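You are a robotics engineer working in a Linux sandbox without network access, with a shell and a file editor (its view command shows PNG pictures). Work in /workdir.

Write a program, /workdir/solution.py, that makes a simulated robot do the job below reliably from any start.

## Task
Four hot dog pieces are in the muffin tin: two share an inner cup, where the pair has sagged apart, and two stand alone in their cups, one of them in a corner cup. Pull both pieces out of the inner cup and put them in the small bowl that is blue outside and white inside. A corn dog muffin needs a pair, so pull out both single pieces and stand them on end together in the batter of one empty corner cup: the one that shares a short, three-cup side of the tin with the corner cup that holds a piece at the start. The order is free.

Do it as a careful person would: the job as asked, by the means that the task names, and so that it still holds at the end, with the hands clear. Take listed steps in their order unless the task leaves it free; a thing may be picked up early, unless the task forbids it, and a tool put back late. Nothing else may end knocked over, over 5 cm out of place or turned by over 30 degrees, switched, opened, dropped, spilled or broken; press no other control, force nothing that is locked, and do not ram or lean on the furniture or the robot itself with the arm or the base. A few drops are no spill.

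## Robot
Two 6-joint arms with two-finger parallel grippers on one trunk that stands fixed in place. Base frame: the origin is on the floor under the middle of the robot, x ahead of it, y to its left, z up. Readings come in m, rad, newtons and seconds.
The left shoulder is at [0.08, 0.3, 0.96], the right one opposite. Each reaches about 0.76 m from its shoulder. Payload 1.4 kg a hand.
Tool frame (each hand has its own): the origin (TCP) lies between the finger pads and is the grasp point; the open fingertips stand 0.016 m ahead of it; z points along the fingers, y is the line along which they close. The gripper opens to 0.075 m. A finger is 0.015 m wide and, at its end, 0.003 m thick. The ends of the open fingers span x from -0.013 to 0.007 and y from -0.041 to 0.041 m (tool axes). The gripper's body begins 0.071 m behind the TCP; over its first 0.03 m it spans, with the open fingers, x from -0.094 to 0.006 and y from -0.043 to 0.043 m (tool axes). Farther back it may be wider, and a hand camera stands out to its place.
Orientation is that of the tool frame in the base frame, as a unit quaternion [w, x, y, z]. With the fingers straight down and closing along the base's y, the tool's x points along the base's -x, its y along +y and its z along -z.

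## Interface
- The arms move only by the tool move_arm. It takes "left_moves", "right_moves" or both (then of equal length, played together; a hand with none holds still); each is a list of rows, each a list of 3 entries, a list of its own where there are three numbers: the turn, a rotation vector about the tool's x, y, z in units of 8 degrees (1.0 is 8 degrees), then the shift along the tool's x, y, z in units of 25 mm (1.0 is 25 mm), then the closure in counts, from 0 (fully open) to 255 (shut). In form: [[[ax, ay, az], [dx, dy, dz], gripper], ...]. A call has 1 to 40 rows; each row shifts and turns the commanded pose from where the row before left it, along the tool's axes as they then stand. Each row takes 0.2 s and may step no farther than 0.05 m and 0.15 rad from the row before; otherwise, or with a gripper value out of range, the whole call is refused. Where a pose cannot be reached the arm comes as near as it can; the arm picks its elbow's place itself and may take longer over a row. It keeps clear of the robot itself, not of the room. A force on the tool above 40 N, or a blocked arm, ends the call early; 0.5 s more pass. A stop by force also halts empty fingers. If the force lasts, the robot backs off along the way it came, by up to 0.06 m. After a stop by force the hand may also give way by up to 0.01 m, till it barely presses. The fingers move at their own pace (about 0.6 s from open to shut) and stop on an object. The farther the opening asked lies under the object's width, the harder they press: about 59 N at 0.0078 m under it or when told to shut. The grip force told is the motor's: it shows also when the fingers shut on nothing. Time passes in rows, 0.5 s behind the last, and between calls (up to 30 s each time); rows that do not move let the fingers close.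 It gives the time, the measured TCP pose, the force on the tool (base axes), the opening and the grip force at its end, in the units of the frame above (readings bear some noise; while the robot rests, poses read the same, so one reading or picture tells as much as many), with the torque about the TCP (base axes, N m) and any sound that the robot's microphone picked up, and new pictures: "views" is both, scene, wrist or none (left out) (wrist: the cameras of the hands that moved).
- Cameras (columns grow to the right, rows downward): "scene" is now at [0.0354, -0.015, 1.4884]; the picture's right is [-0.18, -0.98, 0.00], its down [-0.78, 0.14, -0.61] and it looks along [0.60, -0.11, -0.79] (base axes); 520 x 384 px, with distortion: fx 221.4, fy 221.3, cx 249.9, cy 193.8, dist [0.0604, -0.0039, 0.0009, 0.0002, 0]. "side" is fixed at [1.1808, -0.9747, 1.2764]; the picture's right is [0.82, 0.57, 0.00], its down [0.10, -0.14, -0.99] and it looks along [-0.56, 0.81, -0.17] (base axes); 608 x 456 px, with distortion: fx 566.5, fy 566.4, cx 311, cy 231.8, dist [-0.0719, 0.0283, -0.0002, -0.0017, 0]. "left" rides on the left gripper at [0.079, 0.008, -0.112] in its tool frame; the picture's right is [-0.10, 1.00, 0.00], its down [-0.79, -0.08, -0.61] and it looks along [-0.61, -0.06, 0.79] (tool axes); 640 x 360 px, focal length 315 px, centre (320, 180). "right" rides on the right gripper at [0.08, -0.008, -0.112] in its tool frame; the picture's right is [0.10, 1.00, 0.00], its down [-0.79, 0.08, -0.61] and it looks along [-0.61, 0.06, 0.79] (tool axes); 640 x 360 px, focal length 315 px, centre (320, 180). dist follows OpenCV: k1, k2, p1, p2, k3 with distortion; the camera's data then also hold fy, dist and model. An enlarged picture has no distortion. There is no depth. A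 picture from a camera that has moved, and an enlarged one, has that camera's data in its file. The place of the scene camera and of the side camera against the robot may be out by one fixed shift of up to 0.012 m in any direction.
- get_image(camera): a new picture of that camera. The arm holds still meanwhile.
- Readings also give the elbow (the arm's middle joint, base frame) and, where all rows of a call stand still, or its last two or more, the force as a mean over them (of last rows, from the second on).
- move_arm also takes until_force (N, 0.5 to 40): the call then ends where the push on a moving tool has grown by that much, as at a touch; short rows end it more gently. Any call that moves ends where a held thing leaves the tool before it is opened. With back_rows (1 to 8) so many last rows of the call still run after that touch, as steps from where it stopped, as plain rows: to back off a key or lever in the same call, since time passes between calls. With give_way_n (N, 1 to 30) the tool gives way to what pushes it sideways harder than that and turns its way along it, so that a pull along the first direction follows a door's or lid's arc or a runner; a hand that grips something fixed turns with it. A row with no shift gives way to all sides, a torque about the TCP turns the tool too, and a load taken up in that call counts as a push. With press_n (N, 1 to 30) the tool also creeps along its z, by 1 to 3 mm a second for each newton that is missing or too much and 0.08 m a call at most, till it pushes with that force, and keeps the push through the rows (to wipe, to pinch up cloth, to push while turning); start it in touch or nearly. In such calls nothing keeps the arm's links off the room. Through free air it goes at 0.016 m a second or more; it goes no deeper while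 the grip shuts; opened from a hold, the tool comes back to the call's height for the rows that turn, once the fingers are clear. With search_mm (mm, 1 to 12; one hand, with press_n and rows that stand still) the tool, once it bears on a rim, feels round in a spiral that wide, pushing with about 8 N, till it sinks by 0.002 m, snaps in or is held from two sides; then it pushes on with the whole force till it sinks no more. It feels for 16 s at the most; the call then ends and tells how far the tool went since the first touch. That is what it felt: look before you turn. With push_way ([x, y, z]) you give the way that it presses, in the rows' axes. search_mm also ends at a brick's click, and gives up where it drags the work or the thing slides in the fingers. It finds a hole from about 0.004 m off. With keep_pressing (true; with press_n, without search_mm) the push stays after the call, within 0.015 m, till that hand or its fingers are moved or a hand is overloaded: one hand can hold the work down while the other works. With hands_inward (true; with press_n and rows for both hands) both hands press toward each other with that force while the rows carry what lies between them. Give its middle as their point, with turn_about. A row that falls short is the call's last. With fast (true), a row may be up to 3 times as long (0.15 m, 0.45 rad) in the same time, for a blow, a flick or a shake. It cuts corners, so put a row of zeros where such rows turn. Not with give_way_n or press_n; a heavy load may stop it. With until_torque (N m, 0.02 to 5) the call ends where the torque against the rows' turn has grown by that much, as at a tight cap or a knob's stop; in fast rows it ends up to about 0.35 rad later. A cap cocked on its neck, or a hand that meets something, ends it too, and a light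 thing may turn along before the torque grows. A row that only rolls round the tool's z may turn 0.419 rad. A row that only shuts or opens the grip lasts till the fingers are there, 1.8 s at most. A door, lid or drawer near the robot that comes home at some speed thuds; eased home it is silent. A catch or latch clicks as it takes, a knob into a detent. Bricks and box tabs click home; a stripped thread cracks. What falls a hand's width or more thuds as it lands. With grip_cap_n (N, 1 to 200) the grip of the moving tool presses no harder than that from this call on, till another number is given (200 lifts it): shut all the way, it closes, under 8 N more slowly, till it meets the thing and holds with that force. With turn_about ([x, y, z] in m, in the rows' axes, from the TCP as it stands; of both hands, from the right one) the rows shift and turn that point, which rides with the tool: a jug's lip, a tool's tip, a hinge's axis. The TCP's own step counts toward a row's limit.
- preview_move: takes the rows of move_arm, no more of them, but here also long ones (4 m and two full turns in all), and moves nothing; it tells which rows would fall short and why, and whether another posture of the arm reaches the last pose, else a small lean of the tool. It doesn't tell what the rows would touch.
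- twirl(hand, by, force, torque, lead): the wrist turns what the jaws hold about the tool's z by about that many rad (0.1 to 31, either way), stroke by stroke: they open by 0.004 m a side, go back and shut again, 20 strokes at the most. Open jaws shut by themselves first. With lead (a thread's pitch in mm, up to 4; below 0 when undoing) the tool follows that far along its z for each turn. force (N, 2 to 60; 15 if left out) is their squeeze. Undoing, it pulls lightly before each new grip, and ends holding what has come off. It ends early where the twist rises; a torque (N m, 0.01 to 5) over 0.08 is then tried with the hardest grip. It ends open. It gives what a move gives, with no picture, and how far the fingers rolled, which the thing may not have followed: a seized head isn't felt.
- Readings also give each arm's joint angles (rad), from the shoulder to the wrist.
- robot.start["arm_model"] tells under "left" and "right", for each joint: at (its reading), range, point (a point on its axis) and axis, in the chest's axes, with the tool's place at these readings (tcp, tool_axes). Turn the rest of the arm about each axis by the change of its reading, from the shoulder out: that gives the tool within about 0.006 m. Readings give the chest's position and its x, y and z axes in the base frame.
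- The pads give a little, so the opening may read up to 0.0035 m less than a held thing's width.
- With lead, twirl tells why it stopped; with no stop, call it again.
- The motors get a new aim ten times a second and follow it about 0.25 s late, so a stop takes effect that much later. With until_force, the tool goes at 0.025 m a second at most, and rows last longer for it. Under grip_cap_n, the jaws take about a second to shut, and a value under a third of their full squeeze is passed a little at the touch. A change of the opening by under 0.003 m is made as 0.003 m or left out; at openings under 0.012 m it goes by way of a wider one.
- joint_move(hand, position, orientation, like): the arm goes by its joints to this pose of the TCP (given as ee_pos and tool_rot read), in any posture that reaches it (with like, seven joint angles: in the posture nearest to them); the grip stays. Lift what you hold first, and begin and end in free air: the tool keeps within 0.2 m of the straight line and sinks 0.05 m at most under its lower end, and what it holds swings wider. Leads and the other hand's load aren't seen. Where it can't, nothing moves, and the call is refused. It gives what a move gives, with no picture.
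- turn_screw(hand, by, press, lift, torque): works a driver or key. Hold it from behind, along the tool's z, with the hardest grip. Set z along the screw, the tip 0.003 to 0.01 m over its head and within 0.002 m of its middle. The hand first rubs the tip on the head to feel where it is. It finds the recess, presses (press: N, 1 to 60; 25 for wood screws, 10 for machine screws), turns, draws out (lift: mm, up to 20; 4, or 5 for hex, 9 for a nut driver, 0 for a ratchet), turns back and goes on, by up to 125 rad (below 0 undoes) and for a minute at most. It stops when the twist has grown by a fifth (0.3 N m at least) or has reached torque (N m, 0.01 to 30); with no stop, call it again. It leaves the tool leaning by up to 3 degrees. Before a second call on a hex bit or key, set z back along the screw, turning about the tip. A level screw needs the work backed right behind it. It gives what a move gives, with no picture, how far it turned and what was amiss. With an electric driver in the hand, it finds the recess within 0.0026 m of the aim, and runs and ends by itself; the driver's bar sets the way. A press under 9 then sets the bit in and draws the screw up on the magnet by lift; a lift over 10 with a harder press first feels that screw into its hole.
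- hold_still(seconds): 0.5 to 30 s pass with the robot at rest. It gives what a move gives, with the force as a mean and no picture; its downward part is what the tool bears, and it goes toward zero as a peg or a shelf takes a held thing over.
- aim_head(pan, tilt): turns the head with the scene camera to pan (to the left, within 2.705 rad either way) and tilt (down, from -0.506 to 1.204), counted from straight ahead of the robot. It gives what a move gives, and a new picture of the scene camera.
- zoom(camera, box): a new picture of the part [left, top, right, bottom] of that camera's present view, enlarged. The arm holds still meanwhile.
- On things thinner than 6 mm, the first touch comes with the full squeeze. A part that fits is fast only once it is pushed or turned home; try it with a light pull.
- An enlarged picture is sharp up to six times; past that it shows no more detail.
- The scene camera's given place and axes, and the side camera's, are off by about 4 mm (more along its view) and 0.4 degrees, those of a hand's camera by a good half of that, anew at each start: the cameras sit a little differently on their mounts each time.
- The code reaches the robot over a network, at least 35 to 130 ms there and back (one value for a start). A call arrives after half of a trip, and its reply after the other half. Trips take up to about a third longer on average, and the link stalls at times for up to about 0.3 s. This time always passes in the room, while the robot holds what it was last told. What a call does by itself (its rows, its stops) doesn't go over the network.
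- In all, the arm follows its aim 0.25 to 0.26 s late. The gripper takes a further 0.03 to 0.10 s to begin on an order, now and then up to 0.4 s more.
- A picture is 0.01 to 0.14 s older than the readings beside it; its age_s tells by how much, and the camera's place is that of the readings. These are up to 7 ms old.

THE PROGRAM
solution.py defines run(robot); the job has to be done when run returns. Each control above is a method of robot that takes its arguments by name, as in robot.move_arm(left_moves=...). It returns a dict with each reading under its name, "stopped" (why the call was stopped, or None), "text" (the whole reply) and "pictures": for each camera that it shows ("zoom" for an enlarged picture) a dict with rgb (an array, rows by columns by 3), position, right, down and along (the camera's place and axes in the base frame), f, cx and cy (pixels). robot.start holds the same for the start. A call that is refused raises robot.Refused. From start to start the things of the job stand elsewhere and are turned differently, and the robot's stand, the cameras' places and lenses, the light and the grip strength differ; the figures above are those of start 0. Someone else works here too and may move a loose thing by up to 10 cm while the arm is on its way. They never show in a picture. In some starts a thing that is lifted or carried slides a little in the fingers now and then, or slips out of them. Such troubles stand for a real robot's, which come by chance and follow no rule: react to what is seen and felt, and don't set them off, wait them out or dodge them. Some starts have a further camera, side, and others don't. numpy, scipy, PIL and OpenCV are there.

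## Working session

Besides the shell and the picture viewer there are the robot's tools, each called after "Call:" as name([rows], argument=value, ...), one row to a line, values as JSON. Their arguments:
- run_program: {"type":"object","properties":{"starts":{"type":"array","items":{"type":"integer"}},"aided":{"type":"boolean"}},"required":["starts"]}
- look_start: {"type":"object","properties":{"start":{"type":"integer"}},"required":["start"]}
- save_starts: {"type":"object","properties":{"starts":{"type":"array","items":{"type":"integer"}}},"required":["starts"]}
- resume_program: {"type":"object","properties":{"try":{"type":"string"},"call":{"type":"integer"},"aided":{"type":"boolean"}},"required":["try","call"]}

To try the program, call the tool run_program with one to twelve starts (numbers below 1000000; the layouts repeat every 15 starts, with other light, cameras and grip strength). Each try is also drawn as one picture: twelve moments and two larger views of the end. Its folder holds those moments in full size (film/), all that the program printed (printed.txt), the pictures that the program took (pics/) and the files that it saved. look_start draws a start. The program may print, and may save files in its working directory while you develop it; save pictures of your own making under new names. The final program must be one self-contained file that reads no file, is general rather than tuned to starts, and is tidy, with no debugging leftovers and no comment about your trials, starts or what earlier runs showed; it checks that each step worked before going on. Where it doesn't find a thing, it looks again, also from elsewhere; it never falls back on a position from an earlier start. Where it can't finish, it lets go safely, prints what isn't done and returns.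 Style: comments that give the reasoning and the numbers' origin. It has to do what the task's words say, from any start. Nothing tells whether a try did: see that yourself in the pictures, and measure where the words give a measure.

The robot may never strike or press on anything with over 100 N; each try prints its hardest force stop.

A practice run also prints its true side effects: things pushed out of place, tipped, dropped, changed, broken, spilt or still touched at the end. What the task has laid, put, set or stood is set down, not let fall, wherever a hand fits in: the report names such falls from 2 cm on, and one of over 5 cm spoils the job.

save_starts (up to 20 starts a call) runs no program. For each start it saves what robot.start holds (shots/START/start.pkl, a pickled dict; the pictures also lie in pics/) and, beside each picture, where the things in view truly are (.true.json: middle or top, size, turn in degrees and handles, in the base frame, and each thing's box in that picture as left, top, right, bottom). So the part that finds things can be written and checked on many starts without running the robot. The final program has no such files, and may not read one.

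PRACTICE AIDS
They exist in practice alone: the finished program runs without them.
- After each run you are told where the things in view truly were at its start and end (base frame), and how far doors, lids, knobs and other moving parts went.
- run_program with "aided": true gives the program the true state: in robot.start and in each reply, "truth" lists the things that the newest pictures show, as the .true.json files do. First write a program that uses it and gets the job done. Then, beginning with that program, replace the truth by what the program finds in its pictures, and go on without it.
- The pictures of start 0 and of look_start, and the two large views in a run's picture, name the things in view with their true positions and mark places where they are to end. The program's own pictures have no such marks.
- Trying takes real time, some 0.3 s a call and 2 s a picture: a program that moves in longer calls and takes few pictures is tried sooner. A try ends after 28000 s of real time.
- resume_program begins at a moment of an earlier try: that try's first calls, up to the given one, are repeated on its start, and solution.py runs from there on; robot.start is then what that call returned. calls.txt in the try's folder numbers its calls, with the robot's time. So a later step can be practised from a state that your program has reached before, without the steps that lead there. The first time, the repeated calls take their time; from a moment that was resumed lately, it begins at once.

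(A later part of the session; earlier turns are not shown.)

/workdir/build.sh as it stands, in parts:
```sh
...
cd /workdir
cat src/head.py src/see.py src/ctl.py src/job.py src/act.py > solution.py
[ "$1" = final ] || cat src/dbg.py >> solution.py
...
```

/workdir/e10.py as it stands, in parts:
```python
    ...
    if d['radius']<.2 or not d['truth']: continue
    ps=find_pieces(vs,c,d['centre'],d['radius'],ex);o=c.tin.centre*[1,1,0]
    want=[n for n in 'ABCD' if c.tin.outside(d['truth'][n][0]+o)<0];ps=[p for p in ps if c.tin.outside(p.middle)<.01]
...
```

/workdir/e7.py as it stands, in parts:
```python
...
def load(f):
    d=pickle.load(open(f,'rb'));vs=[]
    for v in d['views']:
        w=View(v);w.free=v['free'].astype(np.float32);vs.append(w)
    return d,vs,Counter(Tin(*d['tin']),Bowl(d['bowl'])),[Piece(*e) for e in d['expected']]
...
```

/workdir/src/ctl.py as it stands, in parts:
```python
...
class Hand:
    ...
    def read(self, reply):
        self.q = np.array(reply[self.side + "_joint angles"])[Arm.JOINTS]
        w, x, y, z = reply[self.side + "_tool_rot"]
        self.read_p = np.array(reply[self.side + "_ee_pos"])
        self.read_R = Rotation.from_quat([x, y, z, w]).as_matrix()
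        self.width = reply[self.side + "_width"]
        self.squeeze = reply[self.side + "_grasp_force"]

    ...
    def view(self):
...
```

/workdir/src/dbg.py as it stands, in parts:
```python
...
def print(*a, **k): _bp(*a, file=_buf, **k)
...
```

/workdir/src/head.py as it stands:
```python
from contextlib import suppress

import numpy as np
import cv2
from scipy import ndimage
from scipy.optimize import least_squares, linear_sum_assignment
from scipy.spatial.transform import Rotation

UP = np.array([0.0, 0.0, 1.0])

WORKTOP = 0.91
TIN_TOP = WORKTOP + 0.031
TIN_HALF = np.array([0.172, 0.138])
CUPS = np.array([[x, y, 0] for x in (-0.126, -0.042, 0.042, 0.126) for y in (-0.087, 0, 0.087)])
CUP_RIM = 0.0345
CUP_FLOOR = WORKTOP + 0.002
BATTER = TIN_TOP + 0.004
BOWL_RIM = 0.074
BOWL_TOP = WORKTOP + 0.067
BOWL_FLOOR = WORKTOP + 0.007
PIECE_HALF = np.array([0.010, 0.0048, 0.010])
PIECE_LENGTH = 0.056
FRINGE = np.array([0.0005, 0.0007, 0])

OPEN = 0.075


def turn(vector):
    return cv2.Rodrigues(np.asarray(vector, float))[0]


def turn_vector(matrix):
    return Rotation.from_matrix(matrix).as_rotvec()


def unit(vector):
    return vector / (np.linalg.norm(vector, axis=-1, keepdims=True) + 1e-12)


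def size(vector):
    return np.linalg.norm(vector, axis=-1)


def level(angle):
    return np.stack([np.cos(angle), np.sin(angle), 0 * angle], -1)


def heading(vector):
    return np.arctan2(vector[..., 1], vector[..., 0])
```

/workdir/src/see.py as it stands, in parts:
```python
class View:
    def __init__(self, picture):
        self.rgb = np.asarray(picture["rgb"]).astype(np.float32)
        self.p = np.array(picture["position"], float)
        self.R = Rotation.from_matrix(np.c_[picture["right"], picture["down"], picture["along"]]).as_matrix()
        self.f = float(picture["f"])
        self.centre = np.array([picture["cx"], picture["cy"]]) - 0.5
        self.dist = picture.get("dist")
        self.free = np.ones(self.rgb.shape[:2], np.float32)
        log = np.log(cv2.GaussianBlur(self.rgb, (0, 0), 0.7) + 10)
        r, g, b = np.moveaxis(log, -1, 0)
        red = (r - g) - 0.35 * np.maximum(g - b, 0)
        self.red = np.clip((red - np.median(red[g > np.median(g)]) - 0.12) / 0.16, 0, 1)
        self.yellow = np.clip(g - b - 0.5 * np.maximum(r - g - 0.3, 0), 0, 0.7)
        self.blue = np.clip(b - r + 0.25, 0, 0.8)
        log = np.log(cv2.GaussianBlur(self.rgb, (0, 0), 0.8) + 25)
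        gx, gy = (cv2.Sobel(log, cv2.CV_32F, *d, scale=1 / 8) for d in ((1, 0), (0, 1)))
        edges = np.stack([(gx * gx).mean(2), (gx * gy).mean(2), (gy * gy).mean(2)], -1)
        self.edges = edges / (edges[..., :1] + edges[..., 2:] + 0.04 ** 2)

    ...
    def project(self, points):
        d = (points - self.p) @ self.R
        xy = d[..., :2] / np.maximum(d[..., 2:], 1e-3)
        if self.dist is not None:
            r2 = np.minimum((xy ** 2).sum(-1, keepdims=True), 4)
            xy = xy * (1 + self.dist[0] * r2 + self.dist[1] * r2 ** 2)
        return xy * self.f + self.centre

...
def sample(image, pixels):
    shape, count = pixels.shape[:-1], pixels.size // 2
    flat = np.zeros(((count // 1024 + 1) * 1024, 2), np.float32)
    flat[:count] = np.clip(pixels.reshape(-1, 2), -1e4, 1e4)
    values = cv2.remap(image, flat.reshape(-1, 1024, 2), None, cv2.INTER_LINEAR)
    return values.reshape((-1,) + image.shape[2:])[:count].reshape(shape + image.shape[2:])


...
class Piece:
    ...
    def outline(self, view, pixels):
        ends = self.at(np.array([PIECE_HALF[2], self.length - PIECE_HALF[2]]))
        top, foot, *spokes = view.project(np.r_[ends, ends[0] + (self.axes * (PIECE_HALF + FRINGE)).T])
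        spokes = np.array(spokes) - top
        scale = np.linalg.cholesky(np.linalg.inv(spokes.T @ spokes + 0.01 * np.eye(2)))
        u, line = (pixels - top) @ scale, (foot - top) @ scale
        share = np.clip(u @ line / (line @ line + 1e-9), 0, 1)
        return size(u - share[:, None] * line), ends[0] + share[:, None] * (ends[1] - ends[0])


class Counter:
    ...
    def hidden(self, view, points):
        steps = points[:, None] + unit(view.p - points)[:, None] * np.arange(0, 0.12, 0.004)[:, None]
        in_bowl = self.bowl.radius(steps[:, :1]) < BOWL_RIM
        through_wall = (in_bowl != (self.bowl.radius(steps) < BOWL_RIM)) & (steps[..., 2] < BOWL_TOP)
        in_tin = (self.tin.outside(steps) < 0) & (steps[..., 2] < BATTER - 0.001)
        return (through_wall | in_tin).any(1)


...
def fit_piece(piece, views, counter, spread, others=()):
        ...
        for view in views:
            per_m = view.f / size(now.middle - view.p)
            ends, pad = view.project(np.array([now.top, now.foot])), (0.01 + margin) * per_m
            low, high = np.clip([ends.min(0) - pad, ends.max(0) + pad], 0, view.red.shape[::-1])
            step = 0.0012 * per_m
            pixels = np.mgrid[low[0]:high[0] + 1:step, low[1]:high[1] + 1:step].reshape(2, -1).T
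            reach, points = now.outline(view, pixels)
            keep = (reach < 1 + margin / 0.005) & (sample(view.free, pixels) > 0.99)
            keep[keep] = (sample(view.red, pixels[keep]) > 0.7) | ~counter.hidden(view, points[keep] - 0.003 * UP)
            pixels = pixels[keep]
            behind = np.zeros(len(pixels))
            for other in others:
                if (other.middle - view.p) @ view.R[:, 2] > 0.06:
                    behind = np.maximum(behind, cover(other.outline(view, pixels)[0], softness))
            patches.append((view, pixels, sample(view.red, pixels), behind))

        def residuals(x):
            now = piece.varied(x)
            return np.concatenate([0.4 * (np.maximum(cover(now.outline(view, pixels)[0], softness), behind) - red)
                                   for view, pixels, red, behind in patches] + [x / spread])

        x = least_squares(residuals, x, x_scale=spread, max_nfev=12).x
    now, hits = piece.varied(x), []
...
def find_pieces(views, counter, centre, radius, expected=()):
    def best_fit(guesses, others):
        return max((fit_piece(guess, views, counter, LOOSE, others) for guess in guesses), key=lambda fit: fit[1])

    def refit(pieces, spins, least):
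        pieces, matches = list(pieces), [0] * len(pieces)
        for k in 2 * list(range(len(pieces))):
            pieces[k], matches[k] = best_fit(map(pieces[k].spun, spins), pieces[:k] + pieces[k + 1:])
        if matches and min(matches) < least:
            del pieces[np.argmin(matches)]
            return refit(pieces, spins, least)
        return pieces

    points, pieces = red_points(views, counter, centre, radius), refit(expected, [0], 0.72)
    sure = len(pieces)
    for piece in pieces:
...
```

View /workdir/my/o.png

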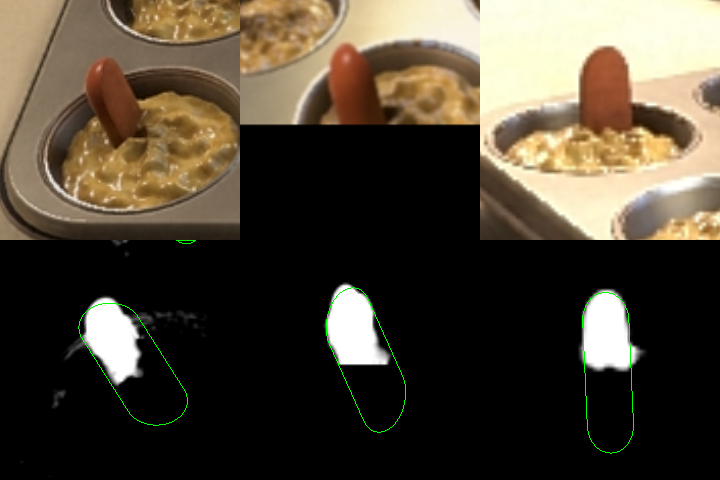

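```bash
cd /workdir && python3 - <<'EOF'
s=open('src/see.py').read()
def sub(a,b):
    global s
    assert s.count(a)==1,a; s=s.replace(a,b)
sub("""    def refit(pieces, spins, least):
        pieces, matches = list(pieces), [0] * len(pieces)
        for k in 2 * list(range(len(pieces))):
            pieces[k], matches[k] = best_fit(map(pieces[k].spun, spins), pieces[:k] + pieces[k + 1:])
        if matches and min(matches) < least:
            del pieces[np.argmin(matches)]
            return refit(pieces, spins, least)
        return pieces
""","""    def refit(pieces, spins, least):
        pieces = list(pieces)
        while pieces:
            matches = [0] * len(pieces)
            for k in 2 * list(range(len(pieces))):
                pieces[k], matches[k] = best_fit(map(pieces[k].spun, spins), pieces[:k] + pieces[k + 1:])
            if min(matches) > least:
                break
            del pieces[np.argmin(matches)]
        return pieces
""")
open('src/see.py','w').write(s)
sub("""        self.red = np.clip((red - np.median(red[g > np.median(g)]) - 0.12) / 0.16, 0, 1)
""","""        self.redness = red - np.median(red[g > np.median(g)])
        self.red = np.clip((self.redness - 0.12) / 0.16, 0, 1)
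""")
sub("""            keep[keep] = (sample(view.red, pixels[keep]) > 0.7) | ~counter.hidden(view, points[keep] - 0.003 * UP)
            pixels = pixels[keep]
""","""            pixels, redness = pixels[keep], sample(view.redness, pixels[keep])
            own = np.median(np.r_[redness[redness > 0.3], 0.4])
            red = np.clip((redness / own - TH) / 0.3 + .5, 0, 1)
            keep = (red > 0.7) | ~counter.hidden(view, points[keep] - 0.003 * UP)
            pixels, red = pixels[keep], red[keep]
""")
sub("patches.append((view, pixels, sample(view.red, pixels), behind))","patches.append((view, pixels, red, behind))")
open('my/see_new.py','w').write(s+"\nimport os;TH=float(os.environ['TH']);FRINGE=FRINGE*float(os.environ['FR'])\n")
EOF
sed -i '/import resource/d;/globals().get/d' e10.py; sed -i "s|ps=find_pieces(vs,c,d\['centre'\],d\['radius'\],ex)|ps=find_pieces(vs,c,d['centre'],d['radius'],())|" e10.py
export OMP_NUM_THREADS=1; TH=.5 FR=0 python3 e10.py my/see_new.py 'runs/01[78]_start*/sv0[12].pkl' > my/a.txt & TH=.6 FR=0 python3 e10.py my/see_new.py 'runs/01[78]_start*/sv0[12].pkl' 2>/dev/null; wait; echo; cat my/a.txt
```

```text
017_start1/sv02.pkl A mid[-127  -88  946] lean 16>-17 f83 L56 | true [-125.  -88.  943.] 2.0 4
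018_start15/sv01.pkl C mid[-116   96  938] lean 12>74 f12 L56 | true [-117.   99.  941.] 0.0 5
018_start16/sv01.pkl C mid[-117   95  938] lean 14>67 f31 L56 | true [-117.   99.  941.] 0.0 5
018_start16/sv02.pkl A mid[-130  -88  945] lean 19>-15 f88 L56 | true [-126.  -88.  943.] -1.0 5
018_start16/sv02.pkl B mid[-44 -23 939] lean 42>-98 f111 L56 | true [-46. -27. 942.] 174.0 45
018_start22/sv01.pkl C mid[-116   95  937] lean 14>78 f18 L56 | true [-117.   99.  941.] 0.0 5
0 72 rms face,lean,xy [15.5  4.2  3. ]
1 65 rms face,lean,xy [7.7 4.3 3.4]
329s

017_start1/sv01.pkl D mid[-32  99 946] lean 12>113 f30 L56 | true [-33. 101. 945.] -14.0 10
017_start1/sv02.pkl D mid[-30 100 946] lean 11>130 f45 L56 | true [-33. 101. 945.] -14.0 10
017_start1/sv02.pkl A mid[-127  -88  946] lean 16>-16 f90 L56 | true [-125.  -88.  943.] 2.0 4
017_start1/sv02.pkl B mid[-44 -24 939] lean 43>-97 f115 L56 | true [-46. -27. 942.] 174.0 45
017_start12/sv02.pkl D mid[-31 100 947] lean 11>133 f48 L56 | true [-33. 101. 945.] -14.0 10
018_start15/sv01.pkl C mid[-116   95  938] lean 13>75 f13 L56 | true [-117.   99.  941.] 0.0 5
018_start15/sv01.pkl D mid[-31 100 947] lean 10>135 f33 L56 | true [-33. 101. 945.] -14.0 10
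018_start15/sv02.pkl C mid[-115   97  938] lean 12>81 f30 L56 | true [-117.   99.  941.] 0.0 5
018_start16/sv01.pkl D mid[-31  99 946] lean 12>120 f39 L56 | true [-33. 101. 945.] -14.0 10
018_start16/sv02.pkl D mid[-31 100 946] lean 12>129 f46 L56 | true [-33. 101. 945.] -14.0 10
018_start16/sv02.pkl A mid[-129  -88  946] lean 18>-17 f87 L56 | true [-126.  -88.  943.] -1.0 5
018_start17/sv02.pkl C mid[-115   96  938] lean 12>85 f34 L56 | true [-117.   99.  941.] 0.0 5
018_start18/sv01.pkl B mid[-43 -25 939] lean 40>-104 f110 L56 | true [-46. -27. 942.] 174.0 45
018_start21/sv01.pkl D mid[-32  99 946] lean 11>120 f27 L56 | true [-33. 101. 945.] -14.0 10
018_start21/sv02.pkl D mid[-31 100 946] lean 11>132 f42 L56 | true [-33. 101. 945.] -14.0 10
018_start22/sv01.pkl C mid[-116   96  938] lean 13>78 f19 L56 | true [-117.   99.  941.] 0.0 5
018_start22/sv02.pkl C mid[-115   96  938] lean 12>81 f25 L56 | true [-117.   99.  941.] 0.0 5
018_start24/sv01.pkl D mid[-31 100 946] lean 11>137 f49 L56 | true [-33. 101. 945.] -14.0 10
018_start25/sv01.pkl D mid[-32 100 947] lean 11>133 f42 L56 | true [-33. 101. 945.] -14.0 10
0 72 rms face,lean,xy [19.1  3.9  2.9]
1 65 rms face,lean,xy [18.1  4.1  3.1]
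336s
```

```bash
cd /workdir && cat > e11.py <<'EOF'
exec(open('e7.py').read().split("if __name__")[0])
P=dict(A=((-.039,.005,.9715),(-.07,-.08,1),98),C=((-.118,.1005,.9665),(-.03,.07,1),90),D=((-.036,.104,.975),(-.13,.11,1),76))
rows=[]
for f in sorted(glob.glob('runs/01[78]_start*/sv01.pkl')):
    d,vs,c,ex=load(f);o=c.tin.centre*[1,1,0]
    for n,(t,u,fa) in P.items():
        p=Piece(o+t,np.array(u,float),level(np.radians(fa)))
        for k,v in enumerate(vs):
            at=p.at(.014);ray=unit(at-v.p);side=unit(np.cross(ray,p.up));l=ray@p.axes
            ws=[]
            for dep in (.012,.015,.018):
                px=v.project(p.at(dep)+np.arange(-.016,.016,.0002)[:,None]*side)
                if sample(v.free,px).min()<1: continue
                ws.append((sample(v.red,px)>.5).sum()*.2)
            if ws: rows.append((n,k,np.degrees(np.arctan2(l[1],l[0])),np.median(ws)))
import collections
for n in 'ACD':
  for k in range(3):
    r=np.array([x[2:] for x in rows if x[0]==n and x[1]==k]);r=r[np.argsort(r[:,0])]
    print(n,k,' '.join('%.0f:%.1f'%tuple(x) for x in r[::2]))
EOF
python3 e11.py
```

```text
A 0 -22:13.6 -18:12.6 -8:11.0 -8:11.2 -4:10.2 -1:9.8 1:10.2 2:11.8 5:13.2
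A 1 -64:20.8 -62:21.6 -61:19.2 -60:16.4 -59:18.8 -58:17.0 -57:16.8 -56:16.8 -54:16.2
A 2 23:12.8 26:15.6 28:12.8 30:13.2 34:14.0 34:13.8 34:13.4 35:14.2 35:14.4
C 0 5:9.2 9:10.2 20:12.8 22:12.6 24:15.6 26:15.4 28:14.8 28:16.4 33:15.8
C 1 -54:16.0 -49:15.2 -48:15.2 -47:16.0 -44:14.6 -43:16.4 -41:15.4 -37:14.2 -33:15.0
C 2 59:17.0 62:16.0 63:17.2 63:16.8 64:17.4 67:18.0 68:17.2 68:17.6 68:17.8
D 0 22:13.8 26:14.4 36:15.4 38:16.8 40:15.6 42:15.8 43:16.0 43:16.2 48:17.0
D 1 -22:13.6 -19:12.6 -19:11.2 -17:12.0 -16:11.4 -14:11.4 -14:11.0 -12:11.4 -10:10.4
D 2 64:16.6 68:18.0 68:16.8 69:16.6 69:16.2 71:16.8 71:16.0 72:16.4 72:16.8
```

```bash
cd /workdir && python3 - <<'EOF'
s=open('src/see.py').read()
a="        spokes = np.array(spokes) - top\n"
assert s.count(a)==1
s=s.replace(a,a+"""        across = unit((foot - top)[::-1] * [1, -1])
        widths = spokes @ across
        spokes += np.outer(widths, across) * (np.linalg.norm(widths, Q) / size(widths + 1e-9) - 1)
""")
open('my/see_new.py','w').write(s+"\nimport os;a,b,z,Q=eval(os.environ['M']);FRINGE=0;PIECE_HALF[:]=a,b,z\n")
EOF
export OMP_NUM_THREADS=1; G='runs/01[78]_start*/sv01.pkl'; (for M in .009,.005,.01,1.5 .009,.005,.012,1.5; do M=$M python3 e10.py my/see_new.py "$G" 2>/dev/null| grep -v nan; done > my/a.txt) & for M in .009,.0055,.01,2 .0093,.0048,.012,1.6; do M=$M python3 e10.py my/see_new.py "$G" 2>/dev/null| grep -v nan; done; wait; echo; cat my/a.txt
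```

```text
017_start1/sv01.pkl D mid[-32  99 946] lean 10>124 f33 L56 | true [-33. 101. 945.] -14.0 10
018_start15/sv01.pkl C mid[-116   96  938] lean 11>76 f9 L56 | true [-117.   99.  941.] 0.0 5
018_start15/sv01.pkl D mid[-31 100 947] lean 10>138 f34 L56 | true [-33. 101. 945.] -14.0 10
018_start16/sv01.pkl D mid[-31 100 946] lean 11>137 f46 L56 | true [-33. 101. 945.] -14.0 10
018_start22/sv01.pkl C mid[-115   96  938] lean 11>84 f21 L56 | true [-117.   99.  941.] 0.0 5
0 72 rms face,lean,xy [18.2  3.   2.7]
191s
017_start1/sv01.pkl D mid[-32  99 946] lean 11>114 f32 L56 | true [-33. 101. 945.] -14.0 10
018_start15/sv01.pkl C mid[-116   96  938] lean 12>73 f11 L56 | true [-117.   99.  941.] 0.0 5
018_start15/sv01.pkl D mid[-31 100 947] lean 10>135 f35 L56 | true [-33. 101. 945.] -14.0 10
018_start16/sv01.pkl C mid[-115   98  939] lean 5>64 f30 L56 | true [-117.   99.  941.] 0.0 5
018_start16/sv01.pkl D mid[-31 100 946] lean 11>125 f42 L56 | true [-33. 101. 945.] -14.0 10
018_start22/sv01.pkl C mid[-115   97  938] lean 10>75 f17 L56 | true [-117.   99.  941.] 0.0 5
018_start24/sv01.pkl D mid[-31 100 947] lean 11>140 f48 L56 | true [-33. 101. 945.] -14.0 10
018_start27/sv01.pkl D mid[-30 101 947] lean 11>148 f51 L56 | true [-33. 101. 945.] -14.0 10
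0 72 rms face,lean,xy [18.8  3.4  2.6]
198s

018_start15/sv01.pkl C mid[-116   96  938] lean 11>74 f11 L56 | true [-117.   99.  941.] 0.0 5
018_start16/sv01.pkl D mid[-31 100 946] lean 11>133 f46 L56 | true [-33. 101. 945.] -14.0 10
018_start22/sv01.pkl C mid[-115   97  938] lean 10>76 f19 L56 | true [-117.   99.  941.] 0.0 5
018_start23/sv01.pkl D mid[-31 100 947] lean 11>137 f49 L56 | true [-33. 101. 945.] -14.0 10
0 72 rms face,lean,xy [15.3  3.3  2.7]
192s
017_start1/sv01.pkl D mid[-32  99 946] lean 11>120 f37 L56 | true [-33. 101. 945.] -14.0 10
018_start15/sv01.pkl C mid[-116   96  938] lean 11>74 f11 L56 | true [-117.   99.  941.] 0.0 5
018_start15/sv01.pkl D mid[-31 100 947] lean 10>137 f41 L56 | true [-33. 101. 945.] -14.0 10
018_start16/sv01.pkl C mid[-116   97  939] lean 7>63 f34 L56 | true [-117.   99.  941.] 0.0 5
018_start16/sv01.pkl D mid[-31 100 947] lean 11>132 f45 L56 | true [-33. 101. 945.] -14.0 10
018_start20/sv01.pkl D mid[-31 100 947] lean 11>135 f51 L56 | true [-33. 101. 945.] -14.0 10
018_start22/sv01.pkl C mid[-115   97  938] lean 9>76 f18 L56 | true [-117.   99.  941.] 0.0 5
018_start23/sv01.pkl D mid[-31 100 947] lean 11>136 f49 L56 | true [-33. 101. 945.] -14.0 10
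0 72 rms face,lean,xy [18.2  3.2  2.6]
199s
```

```bash
cd /workdir && grep -E "PICK|at#|jaws" runs/017_start3/log.txt | head -4; cat > my/griptest.py <<'EOF'
import numpy as np
def run(robot):
    S='left'
    def c(w): return int(round(255*(1-w/75)))
    def go(*ws,dz=0):
        r=robot.move_arm(**{S+'_moves':[[[0,0,0],[0,0,dz],c(w)] for w in ws]});return r
    def f(r): return '%.1f/%.0f%s'%(r[S+'_width']*1e3,r[S+'_grasp_force'],'!'*bool(r['stopped']))
    def trial(tag,pre,rows,n,**k):
        out=[]
        for i in range(n):
            go(pre);r0=robot.hold_still(seconds=.5);r=go(*rows,**k);o=[f(r)]
            for j in range(2): o.append(f(robot.hold_still(seconds=.5)))
            out.append(' '.join(o)+' %.1f'%(r['t']-r0['t']))
        print(tag,pre,rows if len(rows)<4 else 'ramp',k,'\n   ',' | '.join(out))
    go(30,25,20)
    trial('obj',12.8,[8.1],10)
    trial('obj',20,[8.1],10)
    trial('obj',12.8,[8.1,8.1,8.1],8)
    trial('obj',12.8,[8.1],8,dz=1e-3)
    go(40)
    robot.move_arm(**{S+'_moves':[[[0,0,0],[0,0,-.8],c(40)]]*4})
    trial('air',12.8,[8.1],10)
    trial('air',22.5,[17.8],10)
    trial('air',30,[17.8],8)
    trial('air',20,[19],6)
    trial('air',20,[18],6)
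EOF
cp my/griptest.py solution.py
```

```text
PICK #19 left A -> None [-40 10 963] 4/43 open 43 
   at#27 [-40 11 963] 4/43 err [-0 0 -0] q4 0.91
     jaws #29 8.1 -> 8.8 F 4.2
   at#41 [-179 -250 972] -67/55 err [1 1 -0] q4 1.00
```

Call:
resume_program(try="runs/017_start3", call=27)

```text
start 3: the program ran to its end; ended at 474 s after 383 calls; force stops 0; side effects: none; picture: runs/019_start3/film.png
truly, at the start (base frame, m): hot dog piece middle [0.588, 0.059, 0.943], turned 8.0 degrees; cereal bowl middle [0.464, -0.208, 0.944], turned -2.0 degrees; hot dog piece middle [0.578, 0.023, 0.942], turned 174.0 degrees; hot dog piece middle [0.507, 0.149, 0.941], turned 0.0 degrees; near row first muffin cup top [0.498, -0.037, 0.912], turned 0.0 degrees; hot dog piece middle [0.591, 0.151, 0.945], turned -14.0 degrees; muffin tin middle [0.624, 0.05, 0.925], turned 0.0 degrees
truly, at the end (base frame, m): hot dog piece middle [0.588, 0.059, 0.942], turned 5.0 degrees; cereal bowl middle [0.464, -0.208, 0.944], turned -2.0 degrees; hot dog piece middle [0.578, 0.023, 0.942], turned 174.0 degrees; hot dog piece middle [0.507, 0.149, 0.941], turned 0.0 degrees; near row first muffin cup top [0.498, -0.037, 0.912], turned 0.0 degrees; hot dog piece middle [0.591, 0.151, 0.945], turned -14.0 degrees; muffin tin middle [0.624, 0.05, 0.925], turned 0.0 degrees
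obj 12.8 [8.1] {} 
    8.8/4 8.8/4 8.8/5 1.0 | 8.4/7 8.4/6 8.4/6 0.9 | 8.8/0 8.8/2 8.8/1 1.7 | 8.4/5 8.4/5 8.4/5 0.7 | 8.8/1 8.8/1 8.8/0 5.5 | 8.4/5 8.4/5 8.4/5 0.9 | 8.8/1 8.8/1 8.8/1 0.8 | 8.4/5 8.4/4 8.4/5 0.8 | 8.8/1 8.8/1 8.8/2 5.5 | 8.4/5 8.4/5 8.4/5 0.9
obj 20 [8.1] {} 
    8.8/1 8.8/0 8.8/1 0.8 | 8.0/5 8.0/6 8.0/5 0.9 | 8.8/1 8.8/1 8.8/1 5.5 | 8.0/5 8.0/5 8.0/6 0.9 | 8.8/1 8.8/1 8.8/2 5.6 | 8.0/5 8.0/5 8.0/6 1.0 | 8.8/1 8.8/1 8.8/1 5.5 | 8.0/6 8.0/6 8.0/5 0.9 | 8.8/1 8.8/2 8.8/2 5.5 | 8.0/6 8.0/5 8.0/5 1.0
obj 12.8 [8.1, 8.1, 8.1] {} 
    8.8/1 8.8/1 8.8/1 1.2 | 8.0/5 8.0/5 8.0/5 1.3 | 8.8/1 8.8/1 8.8/1 5.9 | 8.0/5 8.0/5 8.0/5 1.4 | 8.8/2 8.8/2 8.8/1 1.2 | 9.1/0 9.1/0 9.1/0 1.3 | 8.8/1 8.8/1 8.8/0 6.0 | 8.0/5 8.0/5 8.0/5 1.2
obj 12.8 [8.1] {'dz': 0.001} 
    8.8/1 8.8/1 8.8/2 0.7 | 8.0/5 8.0/5 8.0/6 0.9 | 8.8/1 8.8/1 8.8/1 0.8 | 8.0/5 8.0/5 8.0/6 0.7 | 8.8/1 8.8/2 8.8/2 5.5 | 8.0/6 8.0/6 8.0/6 1.0 | 8.8/1 8.8/1 8.8/1 5.5 | 8.0/6 8.0/5 8.0/5 0.9
air 12.8 [8.1] {} 
    8.4/0 8.4/0 8.4/0 1.0 | 8.8/0 8.8/0 8.8/0 1.0 | 7.3/0 7.3/0 7.3/0 0.7 | 9.1/0 9.1/0 9.1/0 0.9 | 8.0/0 8.0/0 8.0/0 1.0 | 8.0/0 8.0/0 8.0/0 0.8 | 8.4/0 8.4/0 8.4/0 0.9 | 9.1/0 9.1/0 9.1/0 1.0 | 8.0/0 8.0/0 8.0/0 1.0 | 8.0/0 8.0/0 8.0/0 0.7
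air 22.5 [17.8] {} 
    17.8/0 17.8/0 17.8/0 0.9 | 17.8/0 17.8/0 17.8/0 1.0 | 17.8/0 17.8/0 17.8/0 1.0 | 17.8/0 17.8/0 17.8/0 0.7 | 17.8/0 17.8/0 17.8/0 0.9 | 17.8/0 17.8/0 17.8/0 1.0 | 17.8/0 17.8/0 17.8/0 1.0 | 17.8/0 17.8/0 17.8/0 0.9 | 17.8/0 17.8/0 17.8/0 1.0 | 17.8/0 17.8/0 17.8/0 1.0
air 30 [17.8] {} 
    17.8/0 17.8/0 17.8/0 1.3 | 17.8/0 17.8/0 17.8/0 0.9 | 17.8/0 17.8/0 17.8/0 0.9 | 17.8/0 17.8/0 17.8/0 1.0 | 17.8/0 17.8/0 17.8/0 1.0 | 17.8/0 17.8/0 17.8/0 0.9 | 17.8/0 17.8/0 17.8/0 0.9 | 17.8/0 17.8/0 17.8/0 1.0
air 20 [19] {} 
    21.0/0 21.0/0 21.0/0 0.7 | 21.0/0 21.0/0 21.0/0 0.7 | 21.0/0 21.0/0 21.0/0 0.8 | 21.0/0 21.0/0 21.0/0 0.8 | 21.0/0 21.0/0 21.0/0 0.7 | 21.0/0 21.0/0 21.0/0 0.7
air 20 [18] {} 
    17.8/0 17.8/0 17.8/0 1.3 | 17.8/0 17.8/0 17.8/0 1.2 | 17.8/0 17.8/0 17.8/0 0.8 | 17.8/0 17.8/0 17.8/0 0.8 | 17.8/0 17.8/0 17.8/0 1.2 | 17.8/0 17.8/0 17.8/0 0.8
```

```bash
cd /workdir && grep -hE -A14 "PICK.*across" runs/018_start*/log.txt | grep -E "PICK|jaws|grip|!!" | cut -c1-90; grep -E -B8 -A12 "Setback: stopped|met nothing" runs/018_start24/log.txt | grep -vE "^      [ABCD] mid|reg |^  bowl"| cut -c1-110
python3 - <<'EOF'
s=open('my/griptest.py').read().replace("S='left'","S='right'")
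s=s[:s.index("    go(30,25,20)")]+"""    go(39,34,29,24)
    for a in (19,18.7,18.4,18.1,17.8,17.5,17.2): trial('obj',a+4.7,[a],5)
    go(30)
"""
open('solution.py','w').write(s)
EOF
```

```text
PICK #175 left C -> 0 [-256 -18 929] -56/10 open 44 across
     jaws #187 19.0 -> 19.0 F 2.6
   !! call 190 stopped in row 1 (left hand): the held thing left the tool; the comman
     jaws #194 16.5 -> 15.6 F 8.8
   grip w 15.6 F 9.5
PICK #156 left D -> 2 [-68 116 955] -55/63 open 44 across
     jaws #175 8.1 -> 8.4 F 7.1
   grip w 8.4 F 6.8
PICK #194 left C -> 1 [-161 103 956] -51/60 open 44 across
     jaws #213 8.1 -> 8.5 F 0.5
     jaws #216 7.8 -> 7.8 F 4.5
   grip w 7.8 F 4.6
PICK #230 left D -> 2 [-10 88 959] 4/43 open 44 across
     jaws #250 8.1 -> 8.2 F 5.4
   grip w 8.2 F 5.8
PICK #212 left C -> 0 [-116 -78 957] -85/52 open 75 across
     jaws #232 8.1 -> 9.1 F 0.1
     jaws #235 7.8 -> 8.3 F 0.2
     jaws #238 7.4 -> 6.6 F 0.0
     jaws #240 11.6 -> 11.6 F 0.1
     jaws #241 6.9 -> 7.1 F 0.1
PICK #55 right A -> None [-20 -202 927] 42/43 open 44 across
   !! call 70 stopped in row 1 (right hand): the held thing left the tool; the comma
     jaws #71 17.8 -> 15.5 F 43.8
   !! call 82 stopped in row 1 (right hand): the held thing left the tool; the comma
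     jaws #83 16.5 -> 15.1 F 47.0
     jaws #85 17.1 -> 15.0 F 47.2
     jaws #89 12.8 -> 15.3 F 27.6
     jaws #90 8.1 -> 13.5 F 59.4
     jaws #91 8.7 -> 13.3 F 58.9
     jaws #92 9.3 -> 13.7 F 37.6
   fit hand 0.73 moved [0 0 -1] mid[-135 -1 1037] lean 1>-91 f92 L50
      > B [-127 -2 1042] y -178.0 t 13 [1.016, 1.068]
      > B [-126 -2 969] y -178.0 t 14 [0.943, 0.996]
      > B [-127 -1 956] y -178.0 t 14 [0.93, 0.982]
      > B [-126 -2 950] y -178.0 t 13 [0.924, 0.976]
      > B [-126 -2 943] y -178.0 t 13 [0.917, 0.969]
   !! call 117 stopped in row 1 (left hand): the held thing left the tool; the comman
Setback: stopped in row 1 (left hand): the held thing left the tool; the commanded pose is now the measured on
      > B [-127 -2 971] y -178.0 t 15 [0.945, 0.997]
      > B [-127 -3 1042] y -178.0 t 15 [1.015, 1.068]
PUT #121 w 8.8 F 5.2
      > B [-135 -2 1037] y -177.0 t 15 [1.011, 1.063]
   fit hand 0.74 moved [1 -0 0] mid[-135 -1 1035] lean 0>-17 f92 L49
      > B [-128 -6 1045] y -178.0 t 14 [1.019, 1.071]
      > B [-129 -3 973] y -178.0 t 15 [0.947, 0.999]
      > B [-128 -4 959] y -177.0 t 15 [0.933, 0.985]
      > B [-127 -4 953] y -178.0 t 14 [0.927, 0.979]
      > B [-127 -3 946] y -177.0 t 14 [0.92, 0.972]
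      > B [-126 -3 943] y -178.0 t 14 [0.917, 0.969]
--
   at#220 [-116 -77 960] -85/52 err [1 0 -2] q4 0.64
      > C [-113 -93 941] y 1.0 t 59 [0.917, 0.964]
      > C [-113 -94 940] y 0.0 t 54 [0.915, 0.964]
     jaws #232 8.1 -> 9.1 F 0.1
     jaws #235 7.8 -> 8.3 F 0.2
     jaws #238 7.4 -> 6.6 F 0.0
     jaws #240 11.6 -> 11.6 F 0.1
     jaws #241 6.9 -> 7.1 F 0.1
Setback: the fingers met nothing
 survey 7 #255 t=408 found 2
PICK #255 right C -> 0 [-109 -102 959] -5/32 open 34 
   fit close 0.91 moved [1 -0 0] mid[-117 -93 942] lean 65>-40 f71 L55
   at#265 [-109 -103 959] -5/32 err [-0 -0 4] q4 0.63
      > C [-116 -100 939] y 0.0 t 48 [0.913, 0.964]
     jaws #267 8.1 -> 7.5 F 27.9
      > C [-116 -101 943] y -6.0 t 53 [0.919, 0.967]
     jaws #275 7.8 -> 8.3 F 7.0
```

Call:
resume_program(try="runs/018_start25", call=65)

```text
start 25: the program ran to its end; ended at 371 s after 177 calls; force stops 0; side effects: none; picture: runs/020_start25/film.png
truly, at the start (base frame, m): hot dog piece middle [0.634, -0.047, 0.943], turned 8.0 degrees; cereal bowl middle [0.536, -0.358, 0.944], turned -176.0 degrees; hot dog piece middle [0.624, -0.083, 0.942], turned 174.0 degrees; hot dog piece middle [0.553, 0.043, 0.941], turned 0.0 degrees; near row first muffin cup top [0.544, -0.143, 0.912], turned 0.0 degrees; hot dog piece middle [0.637, 0.045, 0.945], turned -14.0 degrees; muffin tin middle [0.67, -0.056, 0.925], turned 0.0 degrees
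truly, at the end (base frame, m): hot dog piece middle [0.648, -0.256, 0.915], turned -48.0 degrees; cereal bowl middle [0.536, -0.358, 0.944], turned -176.0 degrees; hot dog piece middle [0.624, -0.083, 0.942], turned 174.0 degrees; hot dog piece middle [0.553, 0.043, 0.941], turned 0.0 degrees; near row first muffin cup top [0.544, -0.143, 0.912], turned 0.0 degrees; hot dog piece middle [0.637, 0.045, 0.945], turned -14.0 degrees; muffin tin middle [0.67, -0.056, 0.925], turned 0.0 degrees; mixing bowl middle [0.942, -0.477, 0.966], turned 180.0 degrees; mixing spoon middle [1.007, -0.485, 0.983], turned 179.0 degrees
obj 23.7 [19] {} 
    19.2/1 19.2/1 19.2/1 0.8 | 19.4/0 19.4/0 19.4/1 5.5 | 19.4/0 19.4/1 19.4/1 5.6 | 19.5/0 19.5/0 19.5/0 5.5 | 19.5/0 19.5/0 19.5/0 5.6
obj 23.4 [18.7] {} 
    18.9/3 18.9/3 18.9/3 1.0 | 19.2/2 19.2/2 19.2/2 0.8 | 17.9/10 17.9/9 17.9/10 0.8 | 19.2/1 19.2/2 19.2/1 5.6 | 17.9/9 17.9/9 17.9/10 1.1
obj 23.099999999999998 [18.4] {} 
    17.9/11 17.9/10 17.9/10 1.2 | 17.9/9 17.9/10 17.9/10 0.9 | 17.9/10 17.9/10 17.9/10 1.2 | 17.9/11 17.9/11 17.9/10 1.2 | 17.9/10 17.9/10 17.9/10 1.2
obj 22.8 [18.1] {} 
    18.7/4 18.7/4 18.7/4 0.8 | 17.9/10 17.9/10 17.9/10 1.1 | 18.6/5 18.6/4 18.6/4 1.3 | 17.9/10 17.9/10 17.9/10 1.2 | 18.6/4 18.6/4 18.6/4 0.8
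obj 22.5 [17.8] {} 
    18.5/5 18.5/6 18.5/5 0.9 | 18.5/5 18.5/5 18.5/5 0.8 | 18.5/5 18.5/6 18.5/6 0.8 | 15.5/44! 15.5/44 15.5/44 1.1 | 17.8/1 17.8/2 17.8/2 1.0
obj 22.2 [17.5] {} 
    17.9/0 17.9/1 17.9/0 5.6 | 18.1/0 17.9/1 18.1/1 5.5 | 18.1/0 18.1/1 18.1/0 5.6 | 18.1/0 18.1/0 18.1/0 0.8 | 18.1/0 18.1/0 18.1/0 0.8
obj 21.9 [17.2] {} 
    16.6/11! 16.6/11 16.6/11 1.1 | 17.3/4 17.3/4 17.3/4 0.9 | 16.6/10 16.6/10 16.6/10 0.9 | 17.3/4 17.3/4 17.3/4 1.0 | 16.6/11 16.6/10 16.6/11 1.2
```

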